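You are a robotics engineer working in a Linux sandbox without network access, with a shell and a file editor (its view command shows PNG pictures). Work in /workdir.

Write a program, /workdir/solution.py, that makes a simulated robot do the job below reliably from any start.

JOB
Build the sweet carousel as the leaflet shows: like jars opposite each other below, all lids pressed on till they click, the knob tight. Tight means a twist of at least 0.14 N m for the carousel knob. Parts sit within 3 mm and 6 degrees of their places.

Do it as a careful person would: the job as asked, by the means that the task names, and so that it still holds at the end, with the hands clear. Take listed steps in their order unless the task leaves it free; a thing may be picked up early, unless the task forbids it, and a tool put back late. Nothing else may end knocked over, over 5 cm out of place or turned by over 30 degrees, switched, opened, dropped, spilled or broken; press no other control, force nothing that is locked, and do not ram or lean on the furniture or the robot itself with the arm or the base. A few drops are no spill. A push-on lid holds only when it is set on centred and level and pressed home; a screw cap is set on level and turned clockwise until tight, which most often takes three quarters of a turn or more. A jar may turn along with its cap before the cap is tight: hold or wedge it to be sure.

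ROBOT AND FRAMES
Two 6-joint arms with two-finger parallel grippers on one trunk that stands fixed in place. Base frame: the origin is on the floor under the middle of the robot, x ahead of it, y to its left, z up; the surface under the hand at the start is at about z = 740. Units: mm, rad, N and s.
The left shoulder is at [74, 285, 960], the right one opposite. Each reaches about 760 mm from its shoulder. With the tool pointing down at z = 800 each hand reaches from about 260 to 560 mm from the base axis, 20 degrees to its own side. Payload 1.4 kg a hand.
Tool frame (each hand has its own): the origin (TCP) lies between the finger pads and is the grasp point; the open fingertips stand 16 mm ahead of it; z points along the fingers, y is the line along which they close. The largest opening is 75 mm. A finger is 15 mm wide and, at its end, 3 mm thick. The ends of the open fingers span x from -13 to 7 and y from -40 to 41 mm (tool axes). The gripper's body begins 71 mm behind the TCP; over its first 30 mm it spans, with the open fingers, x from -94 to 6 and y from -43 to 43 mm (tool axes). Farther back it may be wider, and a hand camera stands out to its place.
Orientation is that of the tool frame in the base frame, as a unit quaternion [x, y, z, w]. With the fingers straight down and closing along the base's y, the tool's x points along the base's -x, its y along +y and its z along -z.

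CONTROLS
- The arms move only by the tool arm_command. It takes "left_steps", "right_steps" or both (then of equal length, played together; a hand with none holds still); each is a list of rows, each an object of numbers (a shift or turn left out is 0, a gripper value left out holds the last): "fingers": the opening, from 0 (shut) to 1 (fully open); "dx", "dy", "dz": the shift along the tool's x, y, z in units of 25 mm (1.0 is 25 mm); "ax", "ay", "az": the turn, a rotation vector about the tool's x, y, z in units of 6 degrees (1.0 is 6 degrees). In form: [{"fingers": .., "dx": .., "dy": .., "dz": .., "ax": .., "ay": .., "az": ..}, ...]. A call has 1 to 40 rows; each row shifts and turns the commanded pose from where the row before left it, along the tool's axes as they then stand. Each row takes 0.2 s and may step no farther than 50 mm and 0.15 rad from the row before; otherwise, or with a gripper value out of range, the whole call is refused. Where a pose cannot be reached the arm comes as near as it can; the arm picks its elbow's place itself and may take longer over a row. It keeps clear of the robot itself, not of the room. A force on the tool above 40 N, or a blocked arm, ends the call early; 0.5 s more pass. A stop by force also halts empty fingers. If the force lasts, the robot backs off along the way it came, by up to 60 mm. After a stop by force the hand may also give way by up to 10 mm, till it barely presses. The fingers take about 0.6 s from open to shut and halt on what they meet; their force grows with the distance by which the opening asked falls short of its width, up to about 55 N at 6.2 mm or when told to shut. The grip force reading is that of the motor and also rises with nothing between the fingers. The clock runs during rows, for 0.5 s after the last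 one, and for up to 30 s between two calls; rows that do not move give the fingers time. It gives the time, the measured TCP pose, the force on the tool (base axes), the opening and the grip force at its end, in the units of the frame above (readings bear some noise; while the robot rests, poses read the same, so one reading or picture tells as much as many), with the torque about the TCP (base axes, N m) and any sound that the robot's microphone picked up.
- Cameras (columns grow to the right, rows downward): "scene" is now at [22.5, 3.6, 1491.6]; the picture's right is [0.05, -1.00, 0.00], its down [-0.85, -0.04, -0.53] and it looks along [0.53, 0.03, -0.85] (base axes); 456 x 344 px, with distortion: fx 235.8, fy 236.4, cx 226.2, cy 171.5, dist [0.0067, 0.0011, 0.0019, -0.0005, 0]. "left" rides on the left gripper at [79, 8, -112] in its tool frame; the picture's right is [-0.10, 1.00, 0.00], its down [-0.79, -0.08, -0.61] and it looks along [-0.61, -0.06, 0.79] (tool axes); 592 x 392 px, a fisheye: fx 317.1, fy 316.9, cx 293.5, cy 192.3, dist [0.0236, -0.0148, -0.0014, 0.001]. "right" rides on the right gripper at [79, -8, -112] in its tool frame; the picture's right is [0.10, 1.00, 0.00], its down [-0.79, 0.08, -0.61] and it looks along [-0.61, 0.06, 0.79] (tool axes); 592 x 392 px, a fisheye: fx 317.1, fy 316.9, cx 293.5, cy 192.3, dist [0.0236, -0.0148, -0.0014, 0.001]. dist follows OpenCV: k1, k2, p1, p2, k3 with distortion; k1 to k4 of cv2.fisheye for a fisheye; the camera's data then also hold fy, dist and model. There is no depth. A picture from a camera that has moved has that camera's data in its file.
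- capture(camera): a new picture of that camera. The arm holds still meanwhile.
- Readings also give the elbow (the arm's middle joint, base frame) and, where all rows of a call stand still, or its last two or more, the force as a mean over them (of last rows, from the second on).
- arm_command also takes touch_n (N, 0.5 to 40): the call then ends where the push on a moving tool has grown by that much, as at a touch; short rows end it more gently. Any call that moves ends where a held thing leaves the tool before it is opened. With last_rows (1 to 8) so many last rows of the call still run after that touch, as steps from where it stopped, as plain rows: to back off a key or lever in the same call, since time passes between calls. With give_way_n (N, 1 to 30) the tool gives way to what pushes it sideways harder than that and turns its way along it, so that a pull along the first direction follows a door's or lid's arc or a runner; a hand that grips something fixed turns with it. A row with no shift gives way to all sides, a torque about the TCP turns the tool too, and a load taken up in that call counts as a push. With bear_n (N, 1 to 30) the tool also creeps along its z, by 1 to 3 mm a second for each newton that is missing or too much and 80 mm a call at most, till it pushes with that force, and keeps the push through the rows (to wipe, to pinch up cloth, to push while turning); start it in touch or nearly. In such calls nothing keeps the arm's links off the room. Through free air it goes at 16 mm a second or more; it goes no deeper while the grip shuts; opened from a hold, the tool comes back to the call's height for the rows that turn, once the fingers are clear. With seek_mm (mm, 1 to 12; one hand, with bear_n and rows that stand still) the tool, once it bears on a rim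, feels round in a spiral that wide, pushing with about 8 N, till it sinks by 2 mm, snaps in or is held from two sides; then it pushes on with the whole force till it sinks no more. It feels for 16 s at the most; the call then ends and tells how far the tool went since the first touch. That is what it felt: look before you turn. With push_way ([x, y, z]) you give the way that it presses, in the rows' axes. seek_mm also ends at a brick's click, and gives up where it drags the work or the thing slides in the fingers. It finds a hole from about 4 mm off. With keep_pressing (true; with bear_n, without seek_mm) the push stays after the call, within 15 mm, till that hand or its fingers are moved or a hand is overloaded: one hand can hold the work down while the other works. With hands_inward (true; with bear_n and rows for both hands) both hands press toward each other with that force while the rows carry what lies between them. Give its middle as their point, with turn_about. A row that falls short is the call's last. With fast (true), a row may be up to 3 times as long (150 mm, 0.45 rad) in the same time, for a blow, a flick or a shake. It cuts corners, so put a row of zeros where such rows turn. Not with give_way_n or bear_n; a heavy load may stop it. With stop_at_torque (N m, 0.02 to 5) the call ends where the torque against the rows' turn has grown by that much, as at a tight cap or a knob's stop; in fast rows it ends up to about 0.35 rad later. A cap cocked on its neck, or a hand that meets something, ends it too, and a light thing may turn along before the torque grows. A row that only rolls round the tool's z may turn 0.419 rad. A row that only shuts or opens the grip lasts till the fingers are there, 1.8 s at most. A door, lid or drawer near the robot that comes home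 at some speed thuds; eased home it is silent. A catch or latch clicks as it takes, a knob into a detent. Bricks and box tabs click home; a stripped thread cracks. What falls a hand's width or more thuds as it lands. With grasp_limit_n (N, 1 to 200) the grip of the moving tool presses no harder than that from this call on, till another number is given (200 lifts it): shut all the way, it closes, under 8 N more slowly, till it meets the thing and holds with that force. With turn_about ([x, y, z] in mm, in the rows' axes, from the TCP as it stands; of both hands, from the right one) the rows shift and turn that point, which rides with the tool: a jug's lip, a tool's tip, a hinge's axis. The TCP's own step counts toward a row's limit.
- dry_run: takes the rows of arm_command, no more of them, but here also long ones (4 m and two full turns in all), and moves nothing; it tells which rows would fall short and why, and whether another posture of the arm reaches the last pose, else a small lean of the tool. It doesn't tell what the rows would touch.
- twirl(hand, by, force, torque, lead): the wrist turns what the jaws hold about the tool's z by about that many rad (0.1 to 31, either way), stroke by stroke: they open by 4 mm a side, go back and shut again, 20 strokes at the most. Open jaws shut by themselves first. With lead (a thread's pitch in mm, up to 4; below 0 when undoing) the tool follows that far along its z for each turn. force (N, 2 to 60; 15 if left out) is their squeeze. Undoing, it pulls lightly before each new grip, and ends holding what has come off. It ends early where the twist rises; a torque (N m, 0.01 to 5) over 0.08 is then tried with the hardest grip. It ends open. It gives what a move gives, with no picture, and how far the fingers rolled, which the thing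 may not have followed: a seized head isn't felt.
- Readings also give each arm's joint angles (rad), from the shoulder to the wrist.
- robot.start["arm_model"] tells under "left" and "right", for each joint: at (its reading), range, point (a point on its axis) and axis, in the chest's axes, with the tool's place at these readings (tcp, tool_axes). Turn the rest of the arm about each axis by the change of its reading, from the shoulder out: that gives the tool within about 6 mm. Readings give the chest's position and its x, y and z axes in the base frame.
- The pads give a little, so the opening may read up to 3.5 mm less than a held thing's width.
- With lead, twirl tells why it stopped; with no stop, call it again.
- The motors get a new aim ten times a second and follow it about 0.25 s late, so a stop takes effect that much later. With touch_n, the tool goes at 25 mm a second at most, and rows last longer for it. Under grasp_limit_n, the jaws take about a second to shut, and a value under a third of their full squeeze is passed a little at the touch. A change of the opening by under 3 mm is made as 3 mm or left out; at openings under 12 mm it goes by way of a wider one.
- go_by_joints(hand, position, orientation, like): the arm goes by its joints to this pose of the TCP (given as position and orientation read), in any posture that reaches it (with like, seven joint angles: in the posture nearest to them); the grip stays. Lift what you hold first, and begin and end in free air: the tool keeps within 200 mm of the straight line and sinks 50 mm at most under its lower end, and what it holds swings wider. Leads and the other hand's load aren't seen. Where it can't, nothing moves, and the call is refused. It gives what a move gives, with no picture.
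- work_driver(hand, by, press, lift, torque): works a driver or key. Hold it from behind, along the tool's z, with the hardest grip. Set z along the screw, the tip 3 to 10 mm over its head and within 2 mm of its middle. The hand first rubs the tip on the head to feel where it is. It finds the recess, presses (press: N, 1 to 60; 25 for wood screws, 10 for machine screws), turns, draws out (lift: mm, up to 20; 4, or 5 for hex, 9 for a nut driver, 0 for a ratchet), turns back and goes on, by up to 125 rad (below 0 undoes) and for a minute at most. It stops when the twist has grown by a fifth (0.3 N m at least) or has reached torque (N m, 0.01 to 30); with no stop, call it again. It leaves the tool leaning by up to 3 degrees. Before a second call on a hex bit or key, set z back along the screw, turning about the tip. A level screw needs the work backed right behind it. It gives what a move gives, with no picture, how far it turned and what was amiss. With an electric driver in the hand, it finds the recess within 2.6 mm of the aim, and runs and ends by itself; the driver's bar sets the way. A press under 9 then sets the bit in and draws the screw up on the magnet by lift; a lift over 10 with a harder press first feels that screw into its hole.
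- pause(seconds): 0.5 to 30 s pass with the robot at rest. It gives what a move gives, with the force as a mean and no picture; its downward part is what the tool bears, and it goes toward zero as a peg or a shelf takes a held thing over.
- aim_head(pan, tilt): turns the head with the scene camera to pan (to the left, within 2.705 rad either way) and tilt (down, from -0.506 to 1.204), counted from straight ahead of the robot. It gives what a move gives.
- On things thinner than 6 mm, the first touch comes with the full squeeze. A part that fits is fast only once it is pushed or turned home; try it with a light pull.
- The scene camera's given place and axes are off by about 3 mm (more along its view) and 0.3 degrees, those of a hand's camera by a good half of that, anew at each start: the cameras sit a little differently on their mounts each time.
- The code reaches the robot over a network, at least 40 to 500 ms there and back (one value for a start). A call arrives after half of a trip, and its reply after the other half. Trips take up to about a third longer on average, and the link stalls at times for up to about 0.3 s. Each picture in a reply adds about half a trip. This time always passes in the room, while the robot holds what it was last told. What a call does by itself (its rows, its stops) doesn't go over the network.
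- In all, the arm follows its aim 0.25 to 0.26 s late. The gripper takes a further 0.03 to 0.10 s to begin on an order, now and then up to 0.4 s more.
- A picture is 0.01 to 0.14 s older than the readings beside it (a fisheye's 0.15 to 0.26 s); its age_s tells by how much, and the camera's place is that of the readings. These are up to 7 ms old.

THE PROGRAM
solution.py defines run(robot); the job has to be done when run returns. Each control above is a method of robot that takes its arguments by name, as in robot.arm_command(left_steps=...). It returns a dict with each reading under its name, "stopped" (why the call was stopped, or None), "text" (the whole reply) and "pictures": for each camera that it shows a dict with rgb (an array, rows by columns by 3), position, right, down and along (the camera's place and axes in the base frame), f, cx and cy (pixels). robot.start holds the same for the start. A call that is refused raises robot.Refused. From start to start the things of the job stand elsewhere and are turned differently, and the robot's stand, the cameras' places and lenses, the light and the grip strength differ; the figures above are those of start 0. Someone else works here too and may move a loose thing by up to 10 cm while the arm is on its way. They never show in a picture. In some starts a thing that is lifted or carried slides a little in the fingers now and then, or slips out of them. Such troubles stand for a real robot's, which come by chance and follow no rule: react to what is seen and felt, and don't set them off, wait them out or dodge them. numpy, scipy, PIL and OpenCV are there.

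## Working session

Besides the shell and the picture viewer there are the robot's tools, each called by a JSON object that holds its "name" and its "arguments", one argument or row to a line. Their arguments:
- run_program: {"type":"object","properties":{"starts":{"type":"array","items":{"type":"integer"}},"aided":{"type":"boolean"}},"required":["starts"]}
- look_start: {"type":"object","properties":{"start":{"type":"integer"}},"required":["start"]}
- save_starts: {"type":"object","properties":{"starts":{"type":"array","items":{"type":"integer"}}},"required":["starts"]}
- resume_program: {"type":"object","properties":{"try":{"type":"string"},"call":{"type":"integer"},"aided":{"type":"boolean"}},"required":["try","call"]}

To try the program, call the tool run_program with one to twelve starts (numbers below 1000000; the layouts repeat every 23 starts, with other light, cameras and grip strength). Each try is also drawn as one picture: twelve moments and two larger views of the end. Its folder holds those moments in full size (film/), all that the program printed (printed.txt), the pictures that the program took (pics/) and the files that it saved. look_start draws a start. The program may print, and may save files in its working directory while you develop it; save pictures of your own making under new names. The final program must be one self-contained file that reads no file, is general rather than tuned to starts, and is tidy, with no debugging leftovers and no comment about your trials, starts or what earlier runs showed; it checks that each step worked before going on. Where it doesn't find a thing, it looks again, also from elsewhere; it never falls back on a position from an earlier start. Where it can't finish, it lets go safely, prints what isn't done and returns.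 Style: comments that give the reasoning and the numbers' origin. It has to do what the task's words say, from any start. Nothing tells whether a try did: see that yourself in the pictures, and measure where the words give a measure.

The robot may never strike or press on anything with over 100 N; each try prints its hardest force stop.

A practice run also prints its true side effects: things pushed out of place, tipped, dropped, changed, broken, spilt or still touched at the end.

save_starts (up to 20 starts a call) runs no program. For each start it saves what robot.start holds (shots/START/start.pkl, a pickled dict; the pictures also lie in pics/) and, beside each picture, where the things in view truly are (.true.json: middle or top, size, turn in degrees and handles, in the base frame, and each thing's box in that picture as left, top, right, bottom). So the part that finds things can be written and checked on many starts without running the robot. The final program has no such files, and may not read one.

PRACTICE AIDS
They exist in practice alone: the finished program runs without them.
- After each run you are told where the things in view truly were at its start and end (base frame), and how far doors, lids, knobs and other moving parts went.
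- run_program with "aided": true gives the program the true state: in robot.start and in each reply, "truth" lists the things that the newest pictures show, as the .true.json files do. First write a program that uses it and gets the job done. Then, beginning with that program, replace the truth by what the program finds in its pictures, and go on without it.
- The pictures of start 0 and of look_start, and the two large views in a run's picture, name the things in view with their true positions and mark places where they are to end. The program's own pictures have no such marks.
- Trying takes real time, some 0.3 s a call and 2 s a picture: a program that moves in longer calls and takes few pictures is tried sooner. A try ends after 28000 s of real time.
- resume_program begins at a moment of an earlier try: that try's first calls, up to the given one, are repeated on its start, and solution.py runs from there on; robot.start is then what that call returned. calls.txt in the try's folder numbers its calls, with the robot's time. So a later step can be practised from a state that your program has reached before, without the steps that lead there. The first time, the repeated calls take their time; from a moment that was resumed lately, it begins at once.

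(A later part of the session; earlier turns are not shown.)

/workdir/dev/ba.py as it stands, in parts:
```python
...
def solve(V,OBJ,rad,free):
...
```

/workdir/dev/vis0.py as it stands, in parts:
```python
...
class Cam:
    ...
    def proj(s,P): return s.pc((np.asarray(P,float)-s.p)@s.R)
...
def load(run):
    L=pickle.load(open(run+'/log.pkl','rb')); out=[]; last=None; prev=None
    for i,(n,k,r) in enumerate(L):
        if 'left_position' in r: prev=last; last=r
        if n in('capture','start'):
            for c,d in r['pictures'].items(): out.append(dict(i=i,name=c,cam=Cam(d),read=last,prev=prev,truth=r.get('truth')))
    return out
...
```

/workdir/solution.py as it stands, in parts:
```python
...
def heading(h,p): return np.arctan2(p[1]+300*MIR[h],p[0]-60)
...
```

View /workdir/v/a.png

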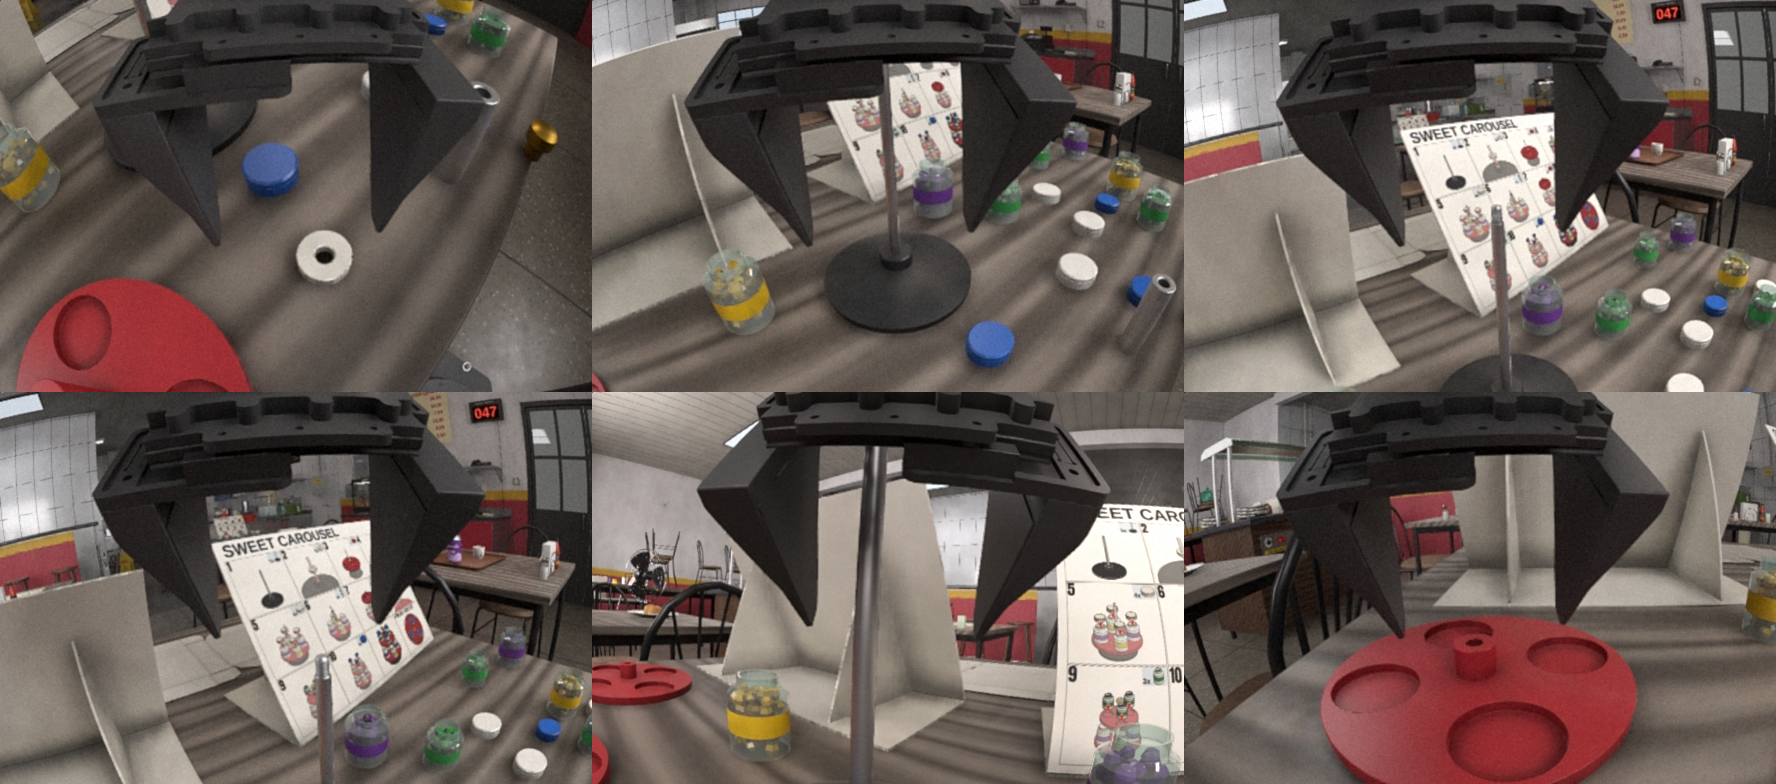

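```bash
mkdir -p /workdir/src && cd /workdir && cat > src/a_base.py <<'E'
"""Builds the sweet carousel in the order of its leaflet.

The arms' readings are several millimetres and degrees off, while the holes leave well under a millimetre of play.
So one Kalman filter holds the errors of both arms and all cameras together with the pose of every part, and each
picture refines it through the parts' edges. Every step is planned from that filter and checked in a new picture.
Units are mm, rad and N; a pose is a 4x4 matrix in the base frame.
"""
import itertools
from collections import namedtuple

import cv2
import numpy as np
from scipy.spatial.transform import Rotation

TABLE = 740.0
UP = np.array([0.0, 0.0, 1.0])
DEG = np.pi / 180


class Trouble(Exception):
    """A step did not work; the text says what was seen or felt."""


# ---------------------------------------------------------------- geometry

def turn(axis, angle):
    """Rotation matrix about the x (0), y (1) or z (2) axis."""
    c, s = np.cos(angle), np.sin(angle)
    i, j = (axis + 1) % 3, (axis + 2) % 3
    R = np.eye(3)
    R[i, i], R[i, j], R[j, i], R[j, j] = c, -s, s, c
    return R


def frame(p=(0, 0, 0), R=None):
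    T = np.eye(4)
    T[:3, 3] = p
    if R is not None:
        T[:3, :3] = R
    return T


def invert(T):
    return frame(-T[:3, 3] @ T[:3, :3], T[:3, :3].T)


def apply(T, points):
    return np.asarray(points, float) @ T[:3, :3].T + T[:3, 3]


def nudge(step):
    """The pose change for three shifts followed by a rotation vector."""
    return frame(step[:3], cv2.Rodrigues(np.array(step[3:], float))[0])


def rotvec(R):
    return Rotation.from_matrix(R).as_rotvec()


def adjoint(T):
    """Takes a small motion in the axes of T to the same motion about the base origin."""
    A = np.zeros((6, 6))
    A[:3, :3] = A[3:, 3:] = T[:3, :3]
    A[:3, 3:] = np.cross(T[:3, 3], T[:3, :3].T).T
    return A


def shifted(T, by):
    return frame(T[:3, 3] + by, T[:3, :3])


def level(T):
    """T turned by the least angle that stands its z axis upright."""
    axis = np.cross(T[:3, 2], UP)
    return frame(T[:3, 3], nudge(np.r_[0, 0, 0, unit(axis) * tilt(T)])[:3, :3] @ T[:3, :3])


def tilt(T):
    return np.arccos(np.clip(T[2, 2], -1, 1))


def unit(v):
    return v / (np.linalg.norm(v, axis=-1, keepdims=True) + 1e-12)


def ray(angle):
    """Level unit vectors at these bearings."""
    return np.stack([np.cos(angle), np.sin(angle), np.zeros_like(angle, dtype=float)], -1)


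def bearing(v):
    return np.arctan2(v[..., 1], v[..., 0])


def apart(a, b):
    return np.hypot(a[..., 0] - b[..., 0], a[..., 1] - b[..., 1])


def wrap(angle, period=2 * np.pi):
    return (angle + period / 2) % period - period / 2


def attitude(heading, lean):
    """Tool axes with the fingers closing level, tipped from straight down by lean toward the bearing heading."""
    return turn(2, heading) @ turn(1, np.pi - lean)


# ---------------------------------------------------------------- kinematics
# The link lengths and joint ranges are those of robot.start["arm_model"]; the left arm mirrors the right one.

SIDE = {"left": -1, "right": 1}
UPPER_ARM, FOREARM, ELBOW_OFFSET, WRIST = 263.9, 244.7, 60.0, 71.8
FLANGE_TO_TCP = np.array([43.9, 0.0, 168.5])
Q_LOW = np.array([-2.58, -1.535, 0.035, -1.535, 0.035, -2.059])
Q_HIGH = np.array([3.02, 2.059, 3.054, 1.535, 3.106, 2.059])


def shoulder(hand):
    return np.array([60.0, -300.0 * SIDE[hand], 960.0])


def forward(hand, q):
    """The tool pose, and a point on each joint's axis with the direction of that axis."""
    m = SIDE[hand]
    R1 = turn(2, m * q[0])
    R2, R3, R4 = (R1 @ turn(1, a) for a in np.cumsum(q[1:4]))
    R5 = R4 @ turn(0, m * (q[4] - np.pi / 2))
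    R6 = R5 @ turn(2, m * q[5])
    points = np.cumsum([shoulder(hand), 20.2 * R1[:, 0], UPPER_ARM * R2[:, 2],
                        R3 @ [-ELBOW_OFFSET, 0, FOREARM], WRIST * R4[:, 2], np.zeros(3)], 0)
    axes = np.array([m * UP, R1[:, 1], R1[:, 1], R1[:, 1], m * R4[:, 0], m * R5[:, 2]])
    return frame(points[5] + R6 @ FLANGE_TO_TCP, R6), points, axes


def inverse(hand, T):
    """Joint angles with the elbow up; beyond the arm's length they give the stretched arm."""
    m = SIDE[hand]
    w = apply(T, -FLANGE_TO_TCP) - shoulder(hand)
    A = turn(2, -bearing(w)) @ T[:3, :3]
    pitch = np.arctan2(A[0, 2], A[2, 2]) % (2 * np.pi)
    r = np.hypot(w[0], w[1]) - 20.2 - WRIST * np.sin(pitch)
    z = w[2] - WRIST * np.cos(pitch)
    a, b = UPPER_ARM, np.hypot(ELBOW_OFFSET, FOREARM)
    bend = np.arccos(np.clip((r * r + z * z - a * a - b * b) / (2 * a * b), -1, 1))
    q2 = np.arctan2(r, z) - np.arctan2(b * np.sin(bend), a + b * np.cos(bend))
    q3 = bend + np.arctan2(ELBOW_OFFSET, FOREARM)
    return np.array([m * bearing(w), q2, q3, pitch - q2 - q3,
                     np.pi / 2 - m * np.arcsin(np.clip(A[1, 2], -1, 1)), m * np.arctan2(A[1, 0], A[1, 1])])


def joint_torques(points, axes, at, force):
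    """Torques (N m) that a force at a point puts on the joints."""
    return (np.cross(at - points, force) * axes).sum(1) / 1000
E
cat > dev/t_servo.py <<'E'
import pickle
np.set_printoptions(suppress=True,precision=1,linewidth=200)
FR=np.array([3.5,11,10,6,4.5,5])*1e-3
class A:
    def __init__(s,r,h):
        s.r=r;s.h=h;s.read(r.start);s.aim=s.T.copy();s.qc=inverse(h,s.aim);s.bias=np.zeros(6);s.s=np.zeros(6);s.des=s.q.copy()
    def read(s,r):
        s.T=frame(r[s.h+'_position'],Rotation.from_quat(r[s.h+'_orientation']).as_matrix()); s.q=inverse(s.h,s.T); s.last=r
    def send(s,qs):
        rows=[]
        for q in qs:
            T=forward(s.h,q)[0]; d=invert(s.aim)@T; s.aim=T
            rows.append(dict(zip(('dx','dy','dz','ax','ay','az'),map(float,np.r_[d[:3,3]/25,rotvec(d[:3,:3])/(6*DEG)]))))
        s.qc=qs[-1].copy(); s.read(s.r.arm_command(**{s.h+'_steps':rows}))
    def path(s,Ts,wait=1):
        qs=[];prev=s.q
        for T in Ts:
            q=inverse(s.h,T); s.s=np.clip(s.s+(q-prev)/.003,-1,1); prev=q; qs.append(q+s.bias+FR*s.s)
        s.send(qs+qs[-1:]*wait); e=s.qc-s.q-FR*s.s; s.bias+=.4*(e-s.bias); return e
def line(T0,T1,step=30):
    rv=rotvec(T0[:3,:3].T@T1[:3,:3]); n=int(max(2,np.ceil(1.5*max(np.linalg.norm(T1[:3,3]-T0[:3,3])/step,np.linalg.norm(rv)/.11))))
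    return [frame(T0[:3,3]+u*(T1[:3,3]-T0[:3,3]),T0[:3,:3]@nudge(np.r_[0,0,0,u*rv])[:3,:3]) for u in (1-np.cos(np.pi*np.arange(1,n+1)/n))/2]
def run(robot):
    a=A(robot,'left'); b=A(robot,'right'); rng=np.random.default_rng(0); OUT=[]
    b.path(line(b.T,frame((250,-450,1000),attitude(-.6,0.1))))
    a.path(line(a.T,frame((330,200,1020),attitude(-.3,.3))))
    for k in range(18):
        az=rng.uniform(-.1,.15); r=rng.uniform(380,470); z=rng.choice([890,970]); lean=rng.uniform(.45,.8)
        T=frame(shoulder('left')*[1,1,0]+r*ray(az)+z*UP,attitude(az+rng.uniform(-.3,.3),lean)); E=[]
        def err(T): d=turn(2,-az)@(a.T[:3,3]-T[:3,3]); E.append(d); return d
        a.path(line(a.T,shifted(T,40*UP)))
        e0=a.path(line(shifted(T,40*UP),T,10)); err(T)
        for it in range(2):
            _,P,X=forward('left',a.q); J=np.cross(X,a.T[:3,3]-P).T
            dq=np.zeros(6); dq[[3,4]]=np.linalg.solve(J[:2][:,[3,4]],(T[:3,3]-a.T[:3,3])[:2])
            w=np.array([0,0,0,1,1,0]); sg=np.where(a.s>=0,1,-1)*w
            if it==0: qc=np.where(w,a.q+dq+a.bias+FR*sg,a.qc)
            else: qc=a.qc+dq
            a.s=np.where(w,sg,a.s); a.send([qc-sg*.028,qc-sg*.028,qc-sg*.012,qc-sg*.003,qc,qc]); err(T)
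        if k%2:
            dq=np.zeros(6); dq[1]=8/r; T2=forward('left',a.q+dq)[0]; a.send([a.qc+dq*u for u in(.4,.8,1,1)]); err(T2)
        else:
            T2=shifted(a.T,-8*UP); dq=inverse('left',T2)-a.q; a.send([a.qc+dq*u for u in(.4,.8,1,1)]); err(T2)
        print(k,int(r),z,round(lean,2),'e',e0*1e3,'s',a.s,*E); OUT.append(E)
    O=np.array(OUT); print('rms',np.sqrt((O**2).mean(0))); print('all',np.sqrt((O[0::2,3]**2).mean(0)),'j2',np.sqrt((O[1::2,3]**2).mean(0)),a.last['time'])
E
cat src/a_base.py dev/t_servo.py > solution.py
```

```text
(no output)
```

{"name": "run_program", "arguments": {
  "starts": [0,7],
  "aided": true
}}

```text
start 0: the program ran to its end; ended at 202 s after 92 calls; force stops 0; side effects: none; picture: runs/008_start0/film.png
truly, at the start (base frame, mm): carousel foot middle [530.0, -7.0, 850.0], turned -87.0 degrees; nylon washer middle [340.0, 21.0, 744.0], turned 62.0 degrees; large carousel tier middle [510.0, 402.0, 755.0], turned -21.0 degrees; lemon drop jar middle [576.0, 141.0, 774.0], turned -69.0 degrees; grape drop jar middle [609.0, -131.0, 774.0], turned -95.0 degrees; lemon drop jar middle [499.0, -400.0, 774.0], turned -90.0 degrees; grape drop jar middle [559.0, -501.0, 774.0], turned 8.0 degrees; small carousel tier middle [363.0, 173.0, 770.0], turned -90.0 degrees; mint drop jar middle [589.0, -389.0, 768.0], turned -18.0 degrees; mint drop jar middle [530.0, -186.0, 768.0], turned 95.0 degrees; mint drop jar middle [350.0, -338.0, 768.0], turned 18.0 degrees; spindle sleeve middle [310.0, -91.0, 777.0], turned 125.0 degrees; large jar lid middle [397.0, -143.0, 747.0], turned -179.0 degrees; large jar lid middle [512.0, -280.0, 747.0], turned -71.0 degrees; large jar lid middle [425.0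, -243.0, 747.0], turned 22.0 degrees; large jar lid middle [354.0, -422.0, 747.0], turned 66.0 degrees
truly, at the end (base frame, mm): carousel foot middle [530.0, -7.0, 850.0], turned -87.0 degrees; nylon washer middle [340.0, 21.0, 744.0], turned 62.0 degrees; large carousel tier middle [510.0, 402.0, 755.0], turned -21.0 degrees; lemon drop jar middle [576.0, 141.0, 774.0], turned -69.0 degrees; grape drop jar middle [609.0, -131.0, 774.0], turned -95.0 degrees; lemon drop jar middle [499.0, -400.0, 774.0], turned -90.0 degrees; grape drop jar middle [559.0, -501.0, 774.0], turned 8.0 degrees; small carousel tier middle [363.0, 173.0, 770.0], turned -90.0 degrees; mint drop jar middle [589.0, -389.0, 768.0], turned -18.0 degrees; mint drop jar middle [530.0, -186.0, 768.0], turned 95.0 degrees; mint drop jar middle [350.0, -338.0, 768.0], turned 18.0 degrees; spindle sleeve middle [310.0, -91.0, 777.0], turned 125.0 degrees; large jar lid middle [397.0, -143.0, 747.0], turned -179.0 degrees; large jar lid middle [512.0, -280.0, 747.0], turned -71.0 degrees; large jar lid middle [425.0, -243.0, 747.0], turned 22.0 degrees; large jar lid middle [354.0, -422.0, 747.0], turned 66.0 degrees
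] [1.4 0.1 0.9]
2 453 970 0.75 e [ -0.3  -5.1  11.5 -15.8  -1.2   5.3] s [-0.7  1.   1.  -1.  -1.  -1. ] [-0.2  0.   0.8] [-3.5  0.1 -4.6] [-0.3  0.2 -3.6] [ 0.5 -0.1  3.7]
3 395 890 0.75 e [-4.5 -1.4 -4.1  0.6 -3.2 -1.9] s [ 1.   1.   1.  -1.   1.   0.9] [-0.7 -1.5 -1.2] [-2.   0.1 -3.7] [-0.8 -0.6 -3.3] [1.8 0.5 1.8]
4 418 890 0.49 e [-2.2  0.5 -6.2  4.5 -0.3  1.3] s [ 0.5  1.   1.  -1.  -1.  -0.4] [-0.4 -0.2 -1. ] [-1.4  0.  -3.5] [ 0.9 -0.4 -2.9] [1.6 0.2 3.4]
5 435 890 0.58 e [-0.5  0.3  1.8 -5.2 -4.7 -3.4] s [-0.9  1.   1.  -1.   1.   0.9] [-0.7  1.1  0.2] [-1.9  0.1 -3. ] [-1.8  0.6 -3.2] [2.  0.1 3. ]
6 441 970 0.69 e [-0.6 -2.9  4.  -3.6 -2.1 -0.4] s [-1.   1.   1.  -1.  -1.  -0.4] [ 0.4  0.2 -0.9] [-1.   0.6 -3.6] [ 0.9 -0.  -3.2] [-0.7  0.4  2.7]
7 444 970 0.63 e [-0.4 -2.1 -3.7  2.   2.1  2. ] s [ 0.8  0.7  1.  -1.   1.   0.1] [-0.7  0.  -2.4] [-1.9 -0.8 -3. ] [ 0.6 -0.  -2.8] [ 1.5 -0.2  1.7]
8 460 890 0.58 e [ 0.8  6.  -6.5  0.2 -0.2  0.7] s [-0.7  1.   1.  -1.   1.   1. ] [-1.8  0.9  0.5] [-1.1 -0.3 -1.4] [ 0.2  0.3 -1.9] [1.6 0.2 3.1]
9 433 970 0.57 e [-2.6  3.9 -3.3 -1.  -1.6  2.4] s [-0.3 -0.1  1.  -1.  -1.  -1. ] [-1.1 -0.5  0.5] [-1.3  0.4  0.5] [0.2 0.5 0.9] [ 0.1 -1.4  2. ]
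10 400 970 0.48 e [-1.1  2.2  1.3 -1.8 -2.  -1.8] s [ 0.6 -0.6  1.  -1.   1.   1. ] [ 0.1 -0.1  0.4] [-2.3 -1.6 -1. ] [ 1.   0.7 -0.8] [ 1.2 -0.   2.6]
11 401 970 0.76 e [-2.  -1.3 -0.9 -6.  -0.9  0.6] s [-1.  1.  1. -1. -1. -1.] [-1.  -0.3 -1.9] [-1.   1.  -3.8] [-0.3  0.1 -3.9] [ 0.8 -0.2  3.2]
12 393 970 0.73 e [-1.8 -4.2  1.  -5.7 -2.4  0.8] s [ 1.   1.   1.  -1.   1.  -0.3] [-0.4  0.2 -2. ] [-1.6 -0.9 -3.9] [-0.9 -0.1 -4.3] [1.3 0.4 2.1]
13 416 890 0.52 e [-1.8 -0.3 -8.   3.9  0.5  2.5] s [-0.  1.  1. -1. -1. -1.] [-1.4  0.2 -2.2] [-1.2  0.8 -3. ] [-0.5 -0.1 -3.1] [2.  0.1 3.7]
14 406 970 0.52 e [ 1.8 -3.  -1.3  0.7  1.2 -2.7] s [ 0.4  0.6  1.  -1.   1.   1. ] [ 0.1  0.6 -1.4] [-3.4 -0.9 -3.9] [ 1.4 -0.6 -2.6] [2.2 0.1 5.3]
15 389 970 0.67 e [-0.6 -2.1  2.  -8.   1.3  2.4] s [-0.9  1.   1.  -1.  -1.  -1. ] [-1.4  0.1 -0.6] [-0.7  0.7 -1.7] [ 0.   0.3 -3.1] [ 0.6 -0.6  0.4]
16 465 890 0.6 e [-1.  -1.6  1.1 -3.7 -1.   0.8] s [-1.  1.  1. -1. -1. -1.] [-0.9  0.2 -0.7] [-1.8  0.5 -3.2] [-1.5  0.2 -3.3] [ 2.8 -0.1  4.2]
17 465 890 0.61 e [-1.9 -0.9  0.9 -8.2 -3.3 -3.4] s [-1.  1.  1. -1.  1.  1.] [-1.8 -0.  -0.6] [-1.8  0.1 -2.8] [-0.1 -0.2 -2.6] [1.3 0.7 2.3]
rms [[1.  0.5 1.2]
 [1.9 0.7 3.1]
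 [0.9 0.4 2.9]
 [1.6 0.5 3. ]]
all [1.7 0.3 3.5] j2 [1.4 0.6 2.3] 202.3

start 7: the program ran to its end; ended at 167 s after 92 calls; force stops 0; side effects: none; picture: runs/008_start7/film.png
truly, at the start (base frame, mm): carousel foot middle [502.0, 162.0, 850.0], turned -85.0 degrees; nylon washer middle [292.0, 140.0, 744.0], turned 88.0 degrees; large carousel tier middle [418.0, 495.0, 755.0], turned -73.0 degrees; lemon drop jar middle [443.0, 22.0, 774.0], turned -167.0 degrees; grape drop jar middle [458.0, -82.0, 774.0], turned -166.0 degrees; lemon drop jar middle [567.0, -154.0, 774.0], turned -99.0 degrees; grape drop jar middle [533.0, -253.0, 774.0], turned 93.0 degrees; small carousel tier middle [312.0, 290.0, 770.0], turned -87.0 degrees; mint drop jar middle [555.0, 300.0, 768.0], turned -49.0 degrees; mint drop jar middle [264.0, -71.0, 768.0], turned -167.0 degrees; mint drop jar middle [390.0, -197.0, 768.0], turned 68.0 degrees; spindle sleeve middle [373.0, 105.0, 777.0], turned -180.0 degrees; large jar lid middle [538.0, 9.0, 747.0], turned 89.0 degrees; large jar lid middle [531.0, -341.0, 747.0], turned -101.0 degrees; large jar lid middle [342.0, -66.0, 747.0], turned 21.0 degrees; large jar lid middle [249.0, -173.0, 747.0], turned -145.0 degrees
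truly, at the end (base frame, mm): carousel foot middle [502.0, 162.0, 850.0], turned -85.0 degrees; nylon washer middle [292.0, 140.0, 744.0], turned 88.0 degrees; large carousel tier middle [418.0, 495.0, 755.0], turned -73.0 degrees; lemon drop jar middle [443.0, 22.0, 774.0], turned -167.0 degrees; grape drop jar middle [458.0, -82.0, 774.0], turned -166.0 degrees; lemon drop jar middle [567.0, -154.0, 774.0], turned -99.0 degrees; grape drop jar middle [533.0, -253.0, 774.0], turned 93.0 degrees; small carousel tier middle [312.0, 290.0, 770.0], turned -87.0 degrees; mint drop jar middle [555.0, 300.0, 768.0], turned -49.0 degrees; mint drop jar middle [264.0, -71.0, 768.0], turned -167.0 degrees; mint drop jar middle [390.0, -197.0, 768.0], turned 68.0 degrees; spindle sleeve middle [373.0, 105.0, 777.0], turned -180.0 degrees; large jar lid middle [538.0, 9.0, 747.0], turned 89.0 degrees; large jar lid middle [531.0, -341.0, 747.0], turned -101.0 degrees; large jar lid middle [342.0, -66.0, 747.0], turned 21.0 degrees; large jar lid middle [249.0, -173.0, 747.0], turned -145.0 degrees
0.9  0.7]
2 453 970 0.75 e [  0.2   4.3 -11.4   5.9  -1.2  -0.6] s [-1.  1.  1. -1. -1. -1.] [-1.4 -0.2 -1.4] [-1.   0.8 -3.9] [-0.   0.3 -4.4] [2.7 1.1 5.6]
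3 395 890 0.75 e [-1.9 -0.5  0.3 -5.1 -2.3 -0.5] s [ 1.  1.  1. -1.  1.  1.] [ 0.2 -0.9 -0.1] [-2.5 -0.2 -4.1] [-0.8 -0.2 -3.7] [0.9 0.1 2.7]
4 418 890 0.49 e [ 0.3  1.6 -3.9 -2.3  0.2 -1. ] s [ 0.8  1.   1.  -1.   1.   1. ] [-0.7  0.1 -0.5] [-2.5 -1.1 -3.4] [ 1.8  0.2 -2. ] [0.5 0.  2.7]
5 435 890 0.58 e [ 1.   0.   0.8 -3.1 -1.6 -2.6] s [-1.   1.   1.  -1.   1.   0.4] [0.2 0.9 0. ] [-3.1  0.3 -3.9] [-1.  -0.2 -4.6] [1.  1.  1.4]
6 441 970 0.69 e [ 2.8  3.1 -6.8  2.6  6.1  2.7] s [-1.   1.   1.  -1.  -1.  -0.9] [-0.8  0.1 -0.9] [-1.1  0.3 -4. ] [-1.3  0.5 -4.4] [2.5 0.1 4. ]
7 444 970 0.63 e [-1.5  1.9 -6.8  1.5 -1.3  4.2] s [ 1.   1.   1.  -1.   1.   0.1] [-0.4 -0.9 -0.9] [-1.6  0.  -4.1] [-0.2  0.1 -3.5] [ 1.  -0.1  1.2]
8 460 890 0.58 e [ 2.7  1.6 -5.8  0.3  5.7  3.5] s [-0.3  1.   1.  -1.   1.   1. ] [-0.8 -0.1 -0.9] [-2.7 -0.3 -3.2] [-0.4  0.2 -2.8] [ 1.9 -0.1  3.3]
9 433 970 0.57 e [ 0.3  8.6 -6.5  2.4  0.   0.8] s [ 0.7 -0.1  1.  -1.  -1.  -1. ] [-0.4 -0.6  1.8] [-1.6  0.9  0.9] [-0.6 -0.8  1.2] [ 2.1 -0.1  3.1]
10 400 970 0.48 e [ 2.3  4.4 -9.7  5.6 -0.9 -0.1] s [-1.  -0.6  1.  -1.   1.   0.3] [-0.6  0.9 -2.8] [-1.7  0.1 -3.5] [ 1.  -0.2 -2.2] [2.  0.4 3.6]
11 401 970 0.76 e [  3.7  -4.1   3.4 -10.7   5.2   2.8] s [-1.   1.   1.  -1.  -1.  -0.4] [-0.3  0.2 -1.9] [-2.3  0.2 -5.7] [-0.1  0.2 -4.2] [ 0.6 -0.4  2.4]
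12 393 970 0.73 e [-0.1 -4.   1.4 -8.3 -1.4 -0.8] s [ 0.6  1.   1.  -1.   1.   0.5] [-0.1 -0.1 -2. ] [-3.   0.  -6.3] [-1.2  0.2 -5.4] [ 2.7 -0.2  4.4]
13 416 890 0.52 e [-0.5  2.5 -4.8 -2.5 -1.4  3.5] s [ 0.8  1.   1.  -1.   1.  -0. ] [-0.3  0.1 -0.5] [-1.7  0.1 -2.9] [-0.3  0.1 -3.4] [1.1 0.4 1.1]
14 406 970 0.52 e [ 2.4  5.2 -7.2 -0.3 -0.6 -0.4] s [-1.  -0.3  1.  -1.   1.   1. ] [-0.9  1.   0.1] [-0.4 -0.3 -0.7] [-1.4 -0.3 -0.9] [3.  0.2 5.1]
15 389 970 0.67 e [ 0.4 -0.2 -4.8 -0.9 -0.2  4.6] s [ 1.  1.  1. -1.  1. -0.] [-0.2 -0.3 -1.3] [-1.4 -0.9 -4. ] [-0.3  0.1 -3.8] [ 2.  -0.2  2.7]
16 465 890 0.6 e [ 0.6  0.6 -4.  -5.6 -0.3  7. ] s [-0.7  1.   1.  -1.  -1.  -1. ] [-1.5 -0.3 -1.2] [-1.1  1.2 -2.3] [-2.3  0.4 -3.4] [ 3.8 -0.7  3.2]
17 465 890 0.61 e [ 1.7  1.1 -1.4 -1.   0.4  1.2] s [-1.   1.   1.  -1.   1.   0.4] [0.6 0.3 0.5] [-2.6  0.6 -2.7] [ 0.9 -0.7 -2.1] [1.2 1.  2.9]
rms [[0.9 0.5 1.3]
 [2.1 0.6 3.7]
 [1.  0.4 3.4]
 [2.  0.5 3.2]]
all [2.5 0.5 4. ] j2 [1.3 0.6 2.2] 166.7
```

```bash
cd /workdir; cat > dev/an6.py <<'E'
import sys,json,glob; sys.path.insert(0,'/workdir/dev')
from vis0 import *
import colorsys
rows={}
for s in range(23):
    st=pickle.load(open(f'shots/{s}/start.pkl','rb')); c=Cam(st['pictures']['scene']); T=json.load(open(f'shots/{s}/pics/000_scene.true.json'))['things']
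    P=np.array([t['centre'] for t in T]); g=np.random.default_rng(0); a,b=P[g.integers(len(P),size=(2,600))]; u=g.random((600,1)); Q=a*u+b*(1-u); Q[:,2]=740
    uv=c.proj(Q).round().astype(int); tab=np.median(c.img[uv[:,1].clip(0,343),uv[:,0].clip(0,455)],0); m=np.median(c.img.reshape(-1,3),0)
    line=f'{s} cam {c.p.round()} tab {tab} med {m}'
    for t in T:
        n=t['name']; p=np.array(t['centre'],float); d=c.p-p; d[2]=0; d/=np.linalg.norm(d)
        if 'jar' in n and 'lid' not in n: p=p+d*t['size'][0]/2; p[2]=740+(31 if t['size'][0]>50 else 25)
        elif 'tier' in n: p=p+d*25; p[2]=750
        elif 'foot' in n: p=p+d*50; p[2]=750
        elif 'washer' in n: p=p+d*10; p[2]=748
        else: p[2]=t['foot_top_z'][1]
        u=c.proj(p).round().astype(int)
        if 0<=u[0]<456 and 0<=u[1]<344: rows.setdefault(n,[]).append(c.img[u[1],u[0]]/tab)
    if s%3==0: print(line)
for n,r in rows.items():
    r=np.array(r); h=np.array([colorsys.rgb_to_hsv(*x) for x in r]); print(n,len(r),'hue',np.percentile(h[:,0]*360,[15,30,50,70,85]).round(),'sat',np.percentile(h[:,1],[15,30,50,70,85]),'val',np.percentile(h[:,2],[15,30,50,70,85]))
# base plate's front edge
for s in (0,3,6,9,18):
    st=pickle.load(open(f'shots/{s}/start.pkl','rb')); c=Cam(st['pictures']['scene']); im=c.d['rgb'][...,::-1].copy(); im=cv2.resize(im,None,fx=1.5,fy=1.5)
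    for z,x,col in((893,150,(0,255,255)),(893,-50,(0,255,255))):
        P=np.c_[np.full(30,x),np.linspace(-400,400,30),np.full(30,z)]; cv2.polylines(im,[(c.proj(P)*1.5).astype(np.int32)],False,col,1)
    rows.setdefault('im',[]).append(im[230:])
cv2.imwrite('v/a.png',np.vstack([np.hstack(rows['im'][:2]),np.hstack(rows['im'][2:4])]))
E
python dev/an6.py
```

```text
0 cam [  22.    4. 1492.] tab [89. 81. 78.] med [75. 70. 66.]
3 cam [  23.    3. 1493.] tab [96. 90. 80.] med [74. 66. 61.]
6 cam [  18.    9. 1488.] tab [92.  79.5 75. ] med [74. 64. 62.]
9 cam [  24.    8. 1494.] tab [90. 78. 70.] med [71. 64. 59.]
12 cam [  24.    4. 1493.] tab [92. 75. 63.] med [77. 64. 54.]
15 cam [  25.   10. 1495.] tab [87.  77.5 71. ] med [69. 61. 55.]
18 cam [  27.   -8. 1498.] tab [96.  88.  80.5] med [76. 64. 61.]
21 cam [  21.   -2. 1490.] tab [96. 84. 80.] med [69. 61. 58.]
carousel foot 23 hue [197. 200. 204. 211. 214.] sat [0.11 0.12 0.13 0.14 0.15] val [0.68 0.71 0.73 0.77 0.83]
nylon washer 23 hue [188. 195. 201. 207. 213.] sat [0.09 0.1  0.12 0.13 0.15] val [1.23 2.01 2.42 2.58 2.72]
large carousel tier 23 hue [262. 352. 354. 355. 355.] sat [0.25 0.58 0.6  0.62 0.63] val [1.19 1.26 1.36 1.49 1.55]
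lemon drop jar 46 hue [ 51.  54.  54.  56. 196.] sat [0.14 0.42 0.49 0.54 0.6 ] val [0.73 1.24 1.44 1.62 1.82]
grape drop jar 46 hue [216. 252. 258. 262. 264.] sat [0.15 0.34 0.43 0.51 0.54] val [0.63 0.9  1.03 1.15 1.3 ]
small carousel tier 23 hue [351. 353. 355. 355. 356.] sat [0.56 0.65 0.67 0.69 0.7 ] val [0.76 1.15 1.28 1.34 1.41]
mint drop jar 69 hue [137. 139. 144. 150. 169.] sat [0.17 0.31 0.37 0.42 0.47] val [0.78 0.88 1.   1.12 1.22]
spindle sleeve 23 hue [194. 203. 206. 211. 225.] sat [0.09 0.1  0.11 0.14 0.14] val [0.6  0.73 0.92 1.17 1.71]
large jar lid 92 hue [195. 199. 202. 208. 212.] sat [0.1  0.11 0.13 0.14 0.16] val [1.97 2.43 2.67 2.88 3.01]
```

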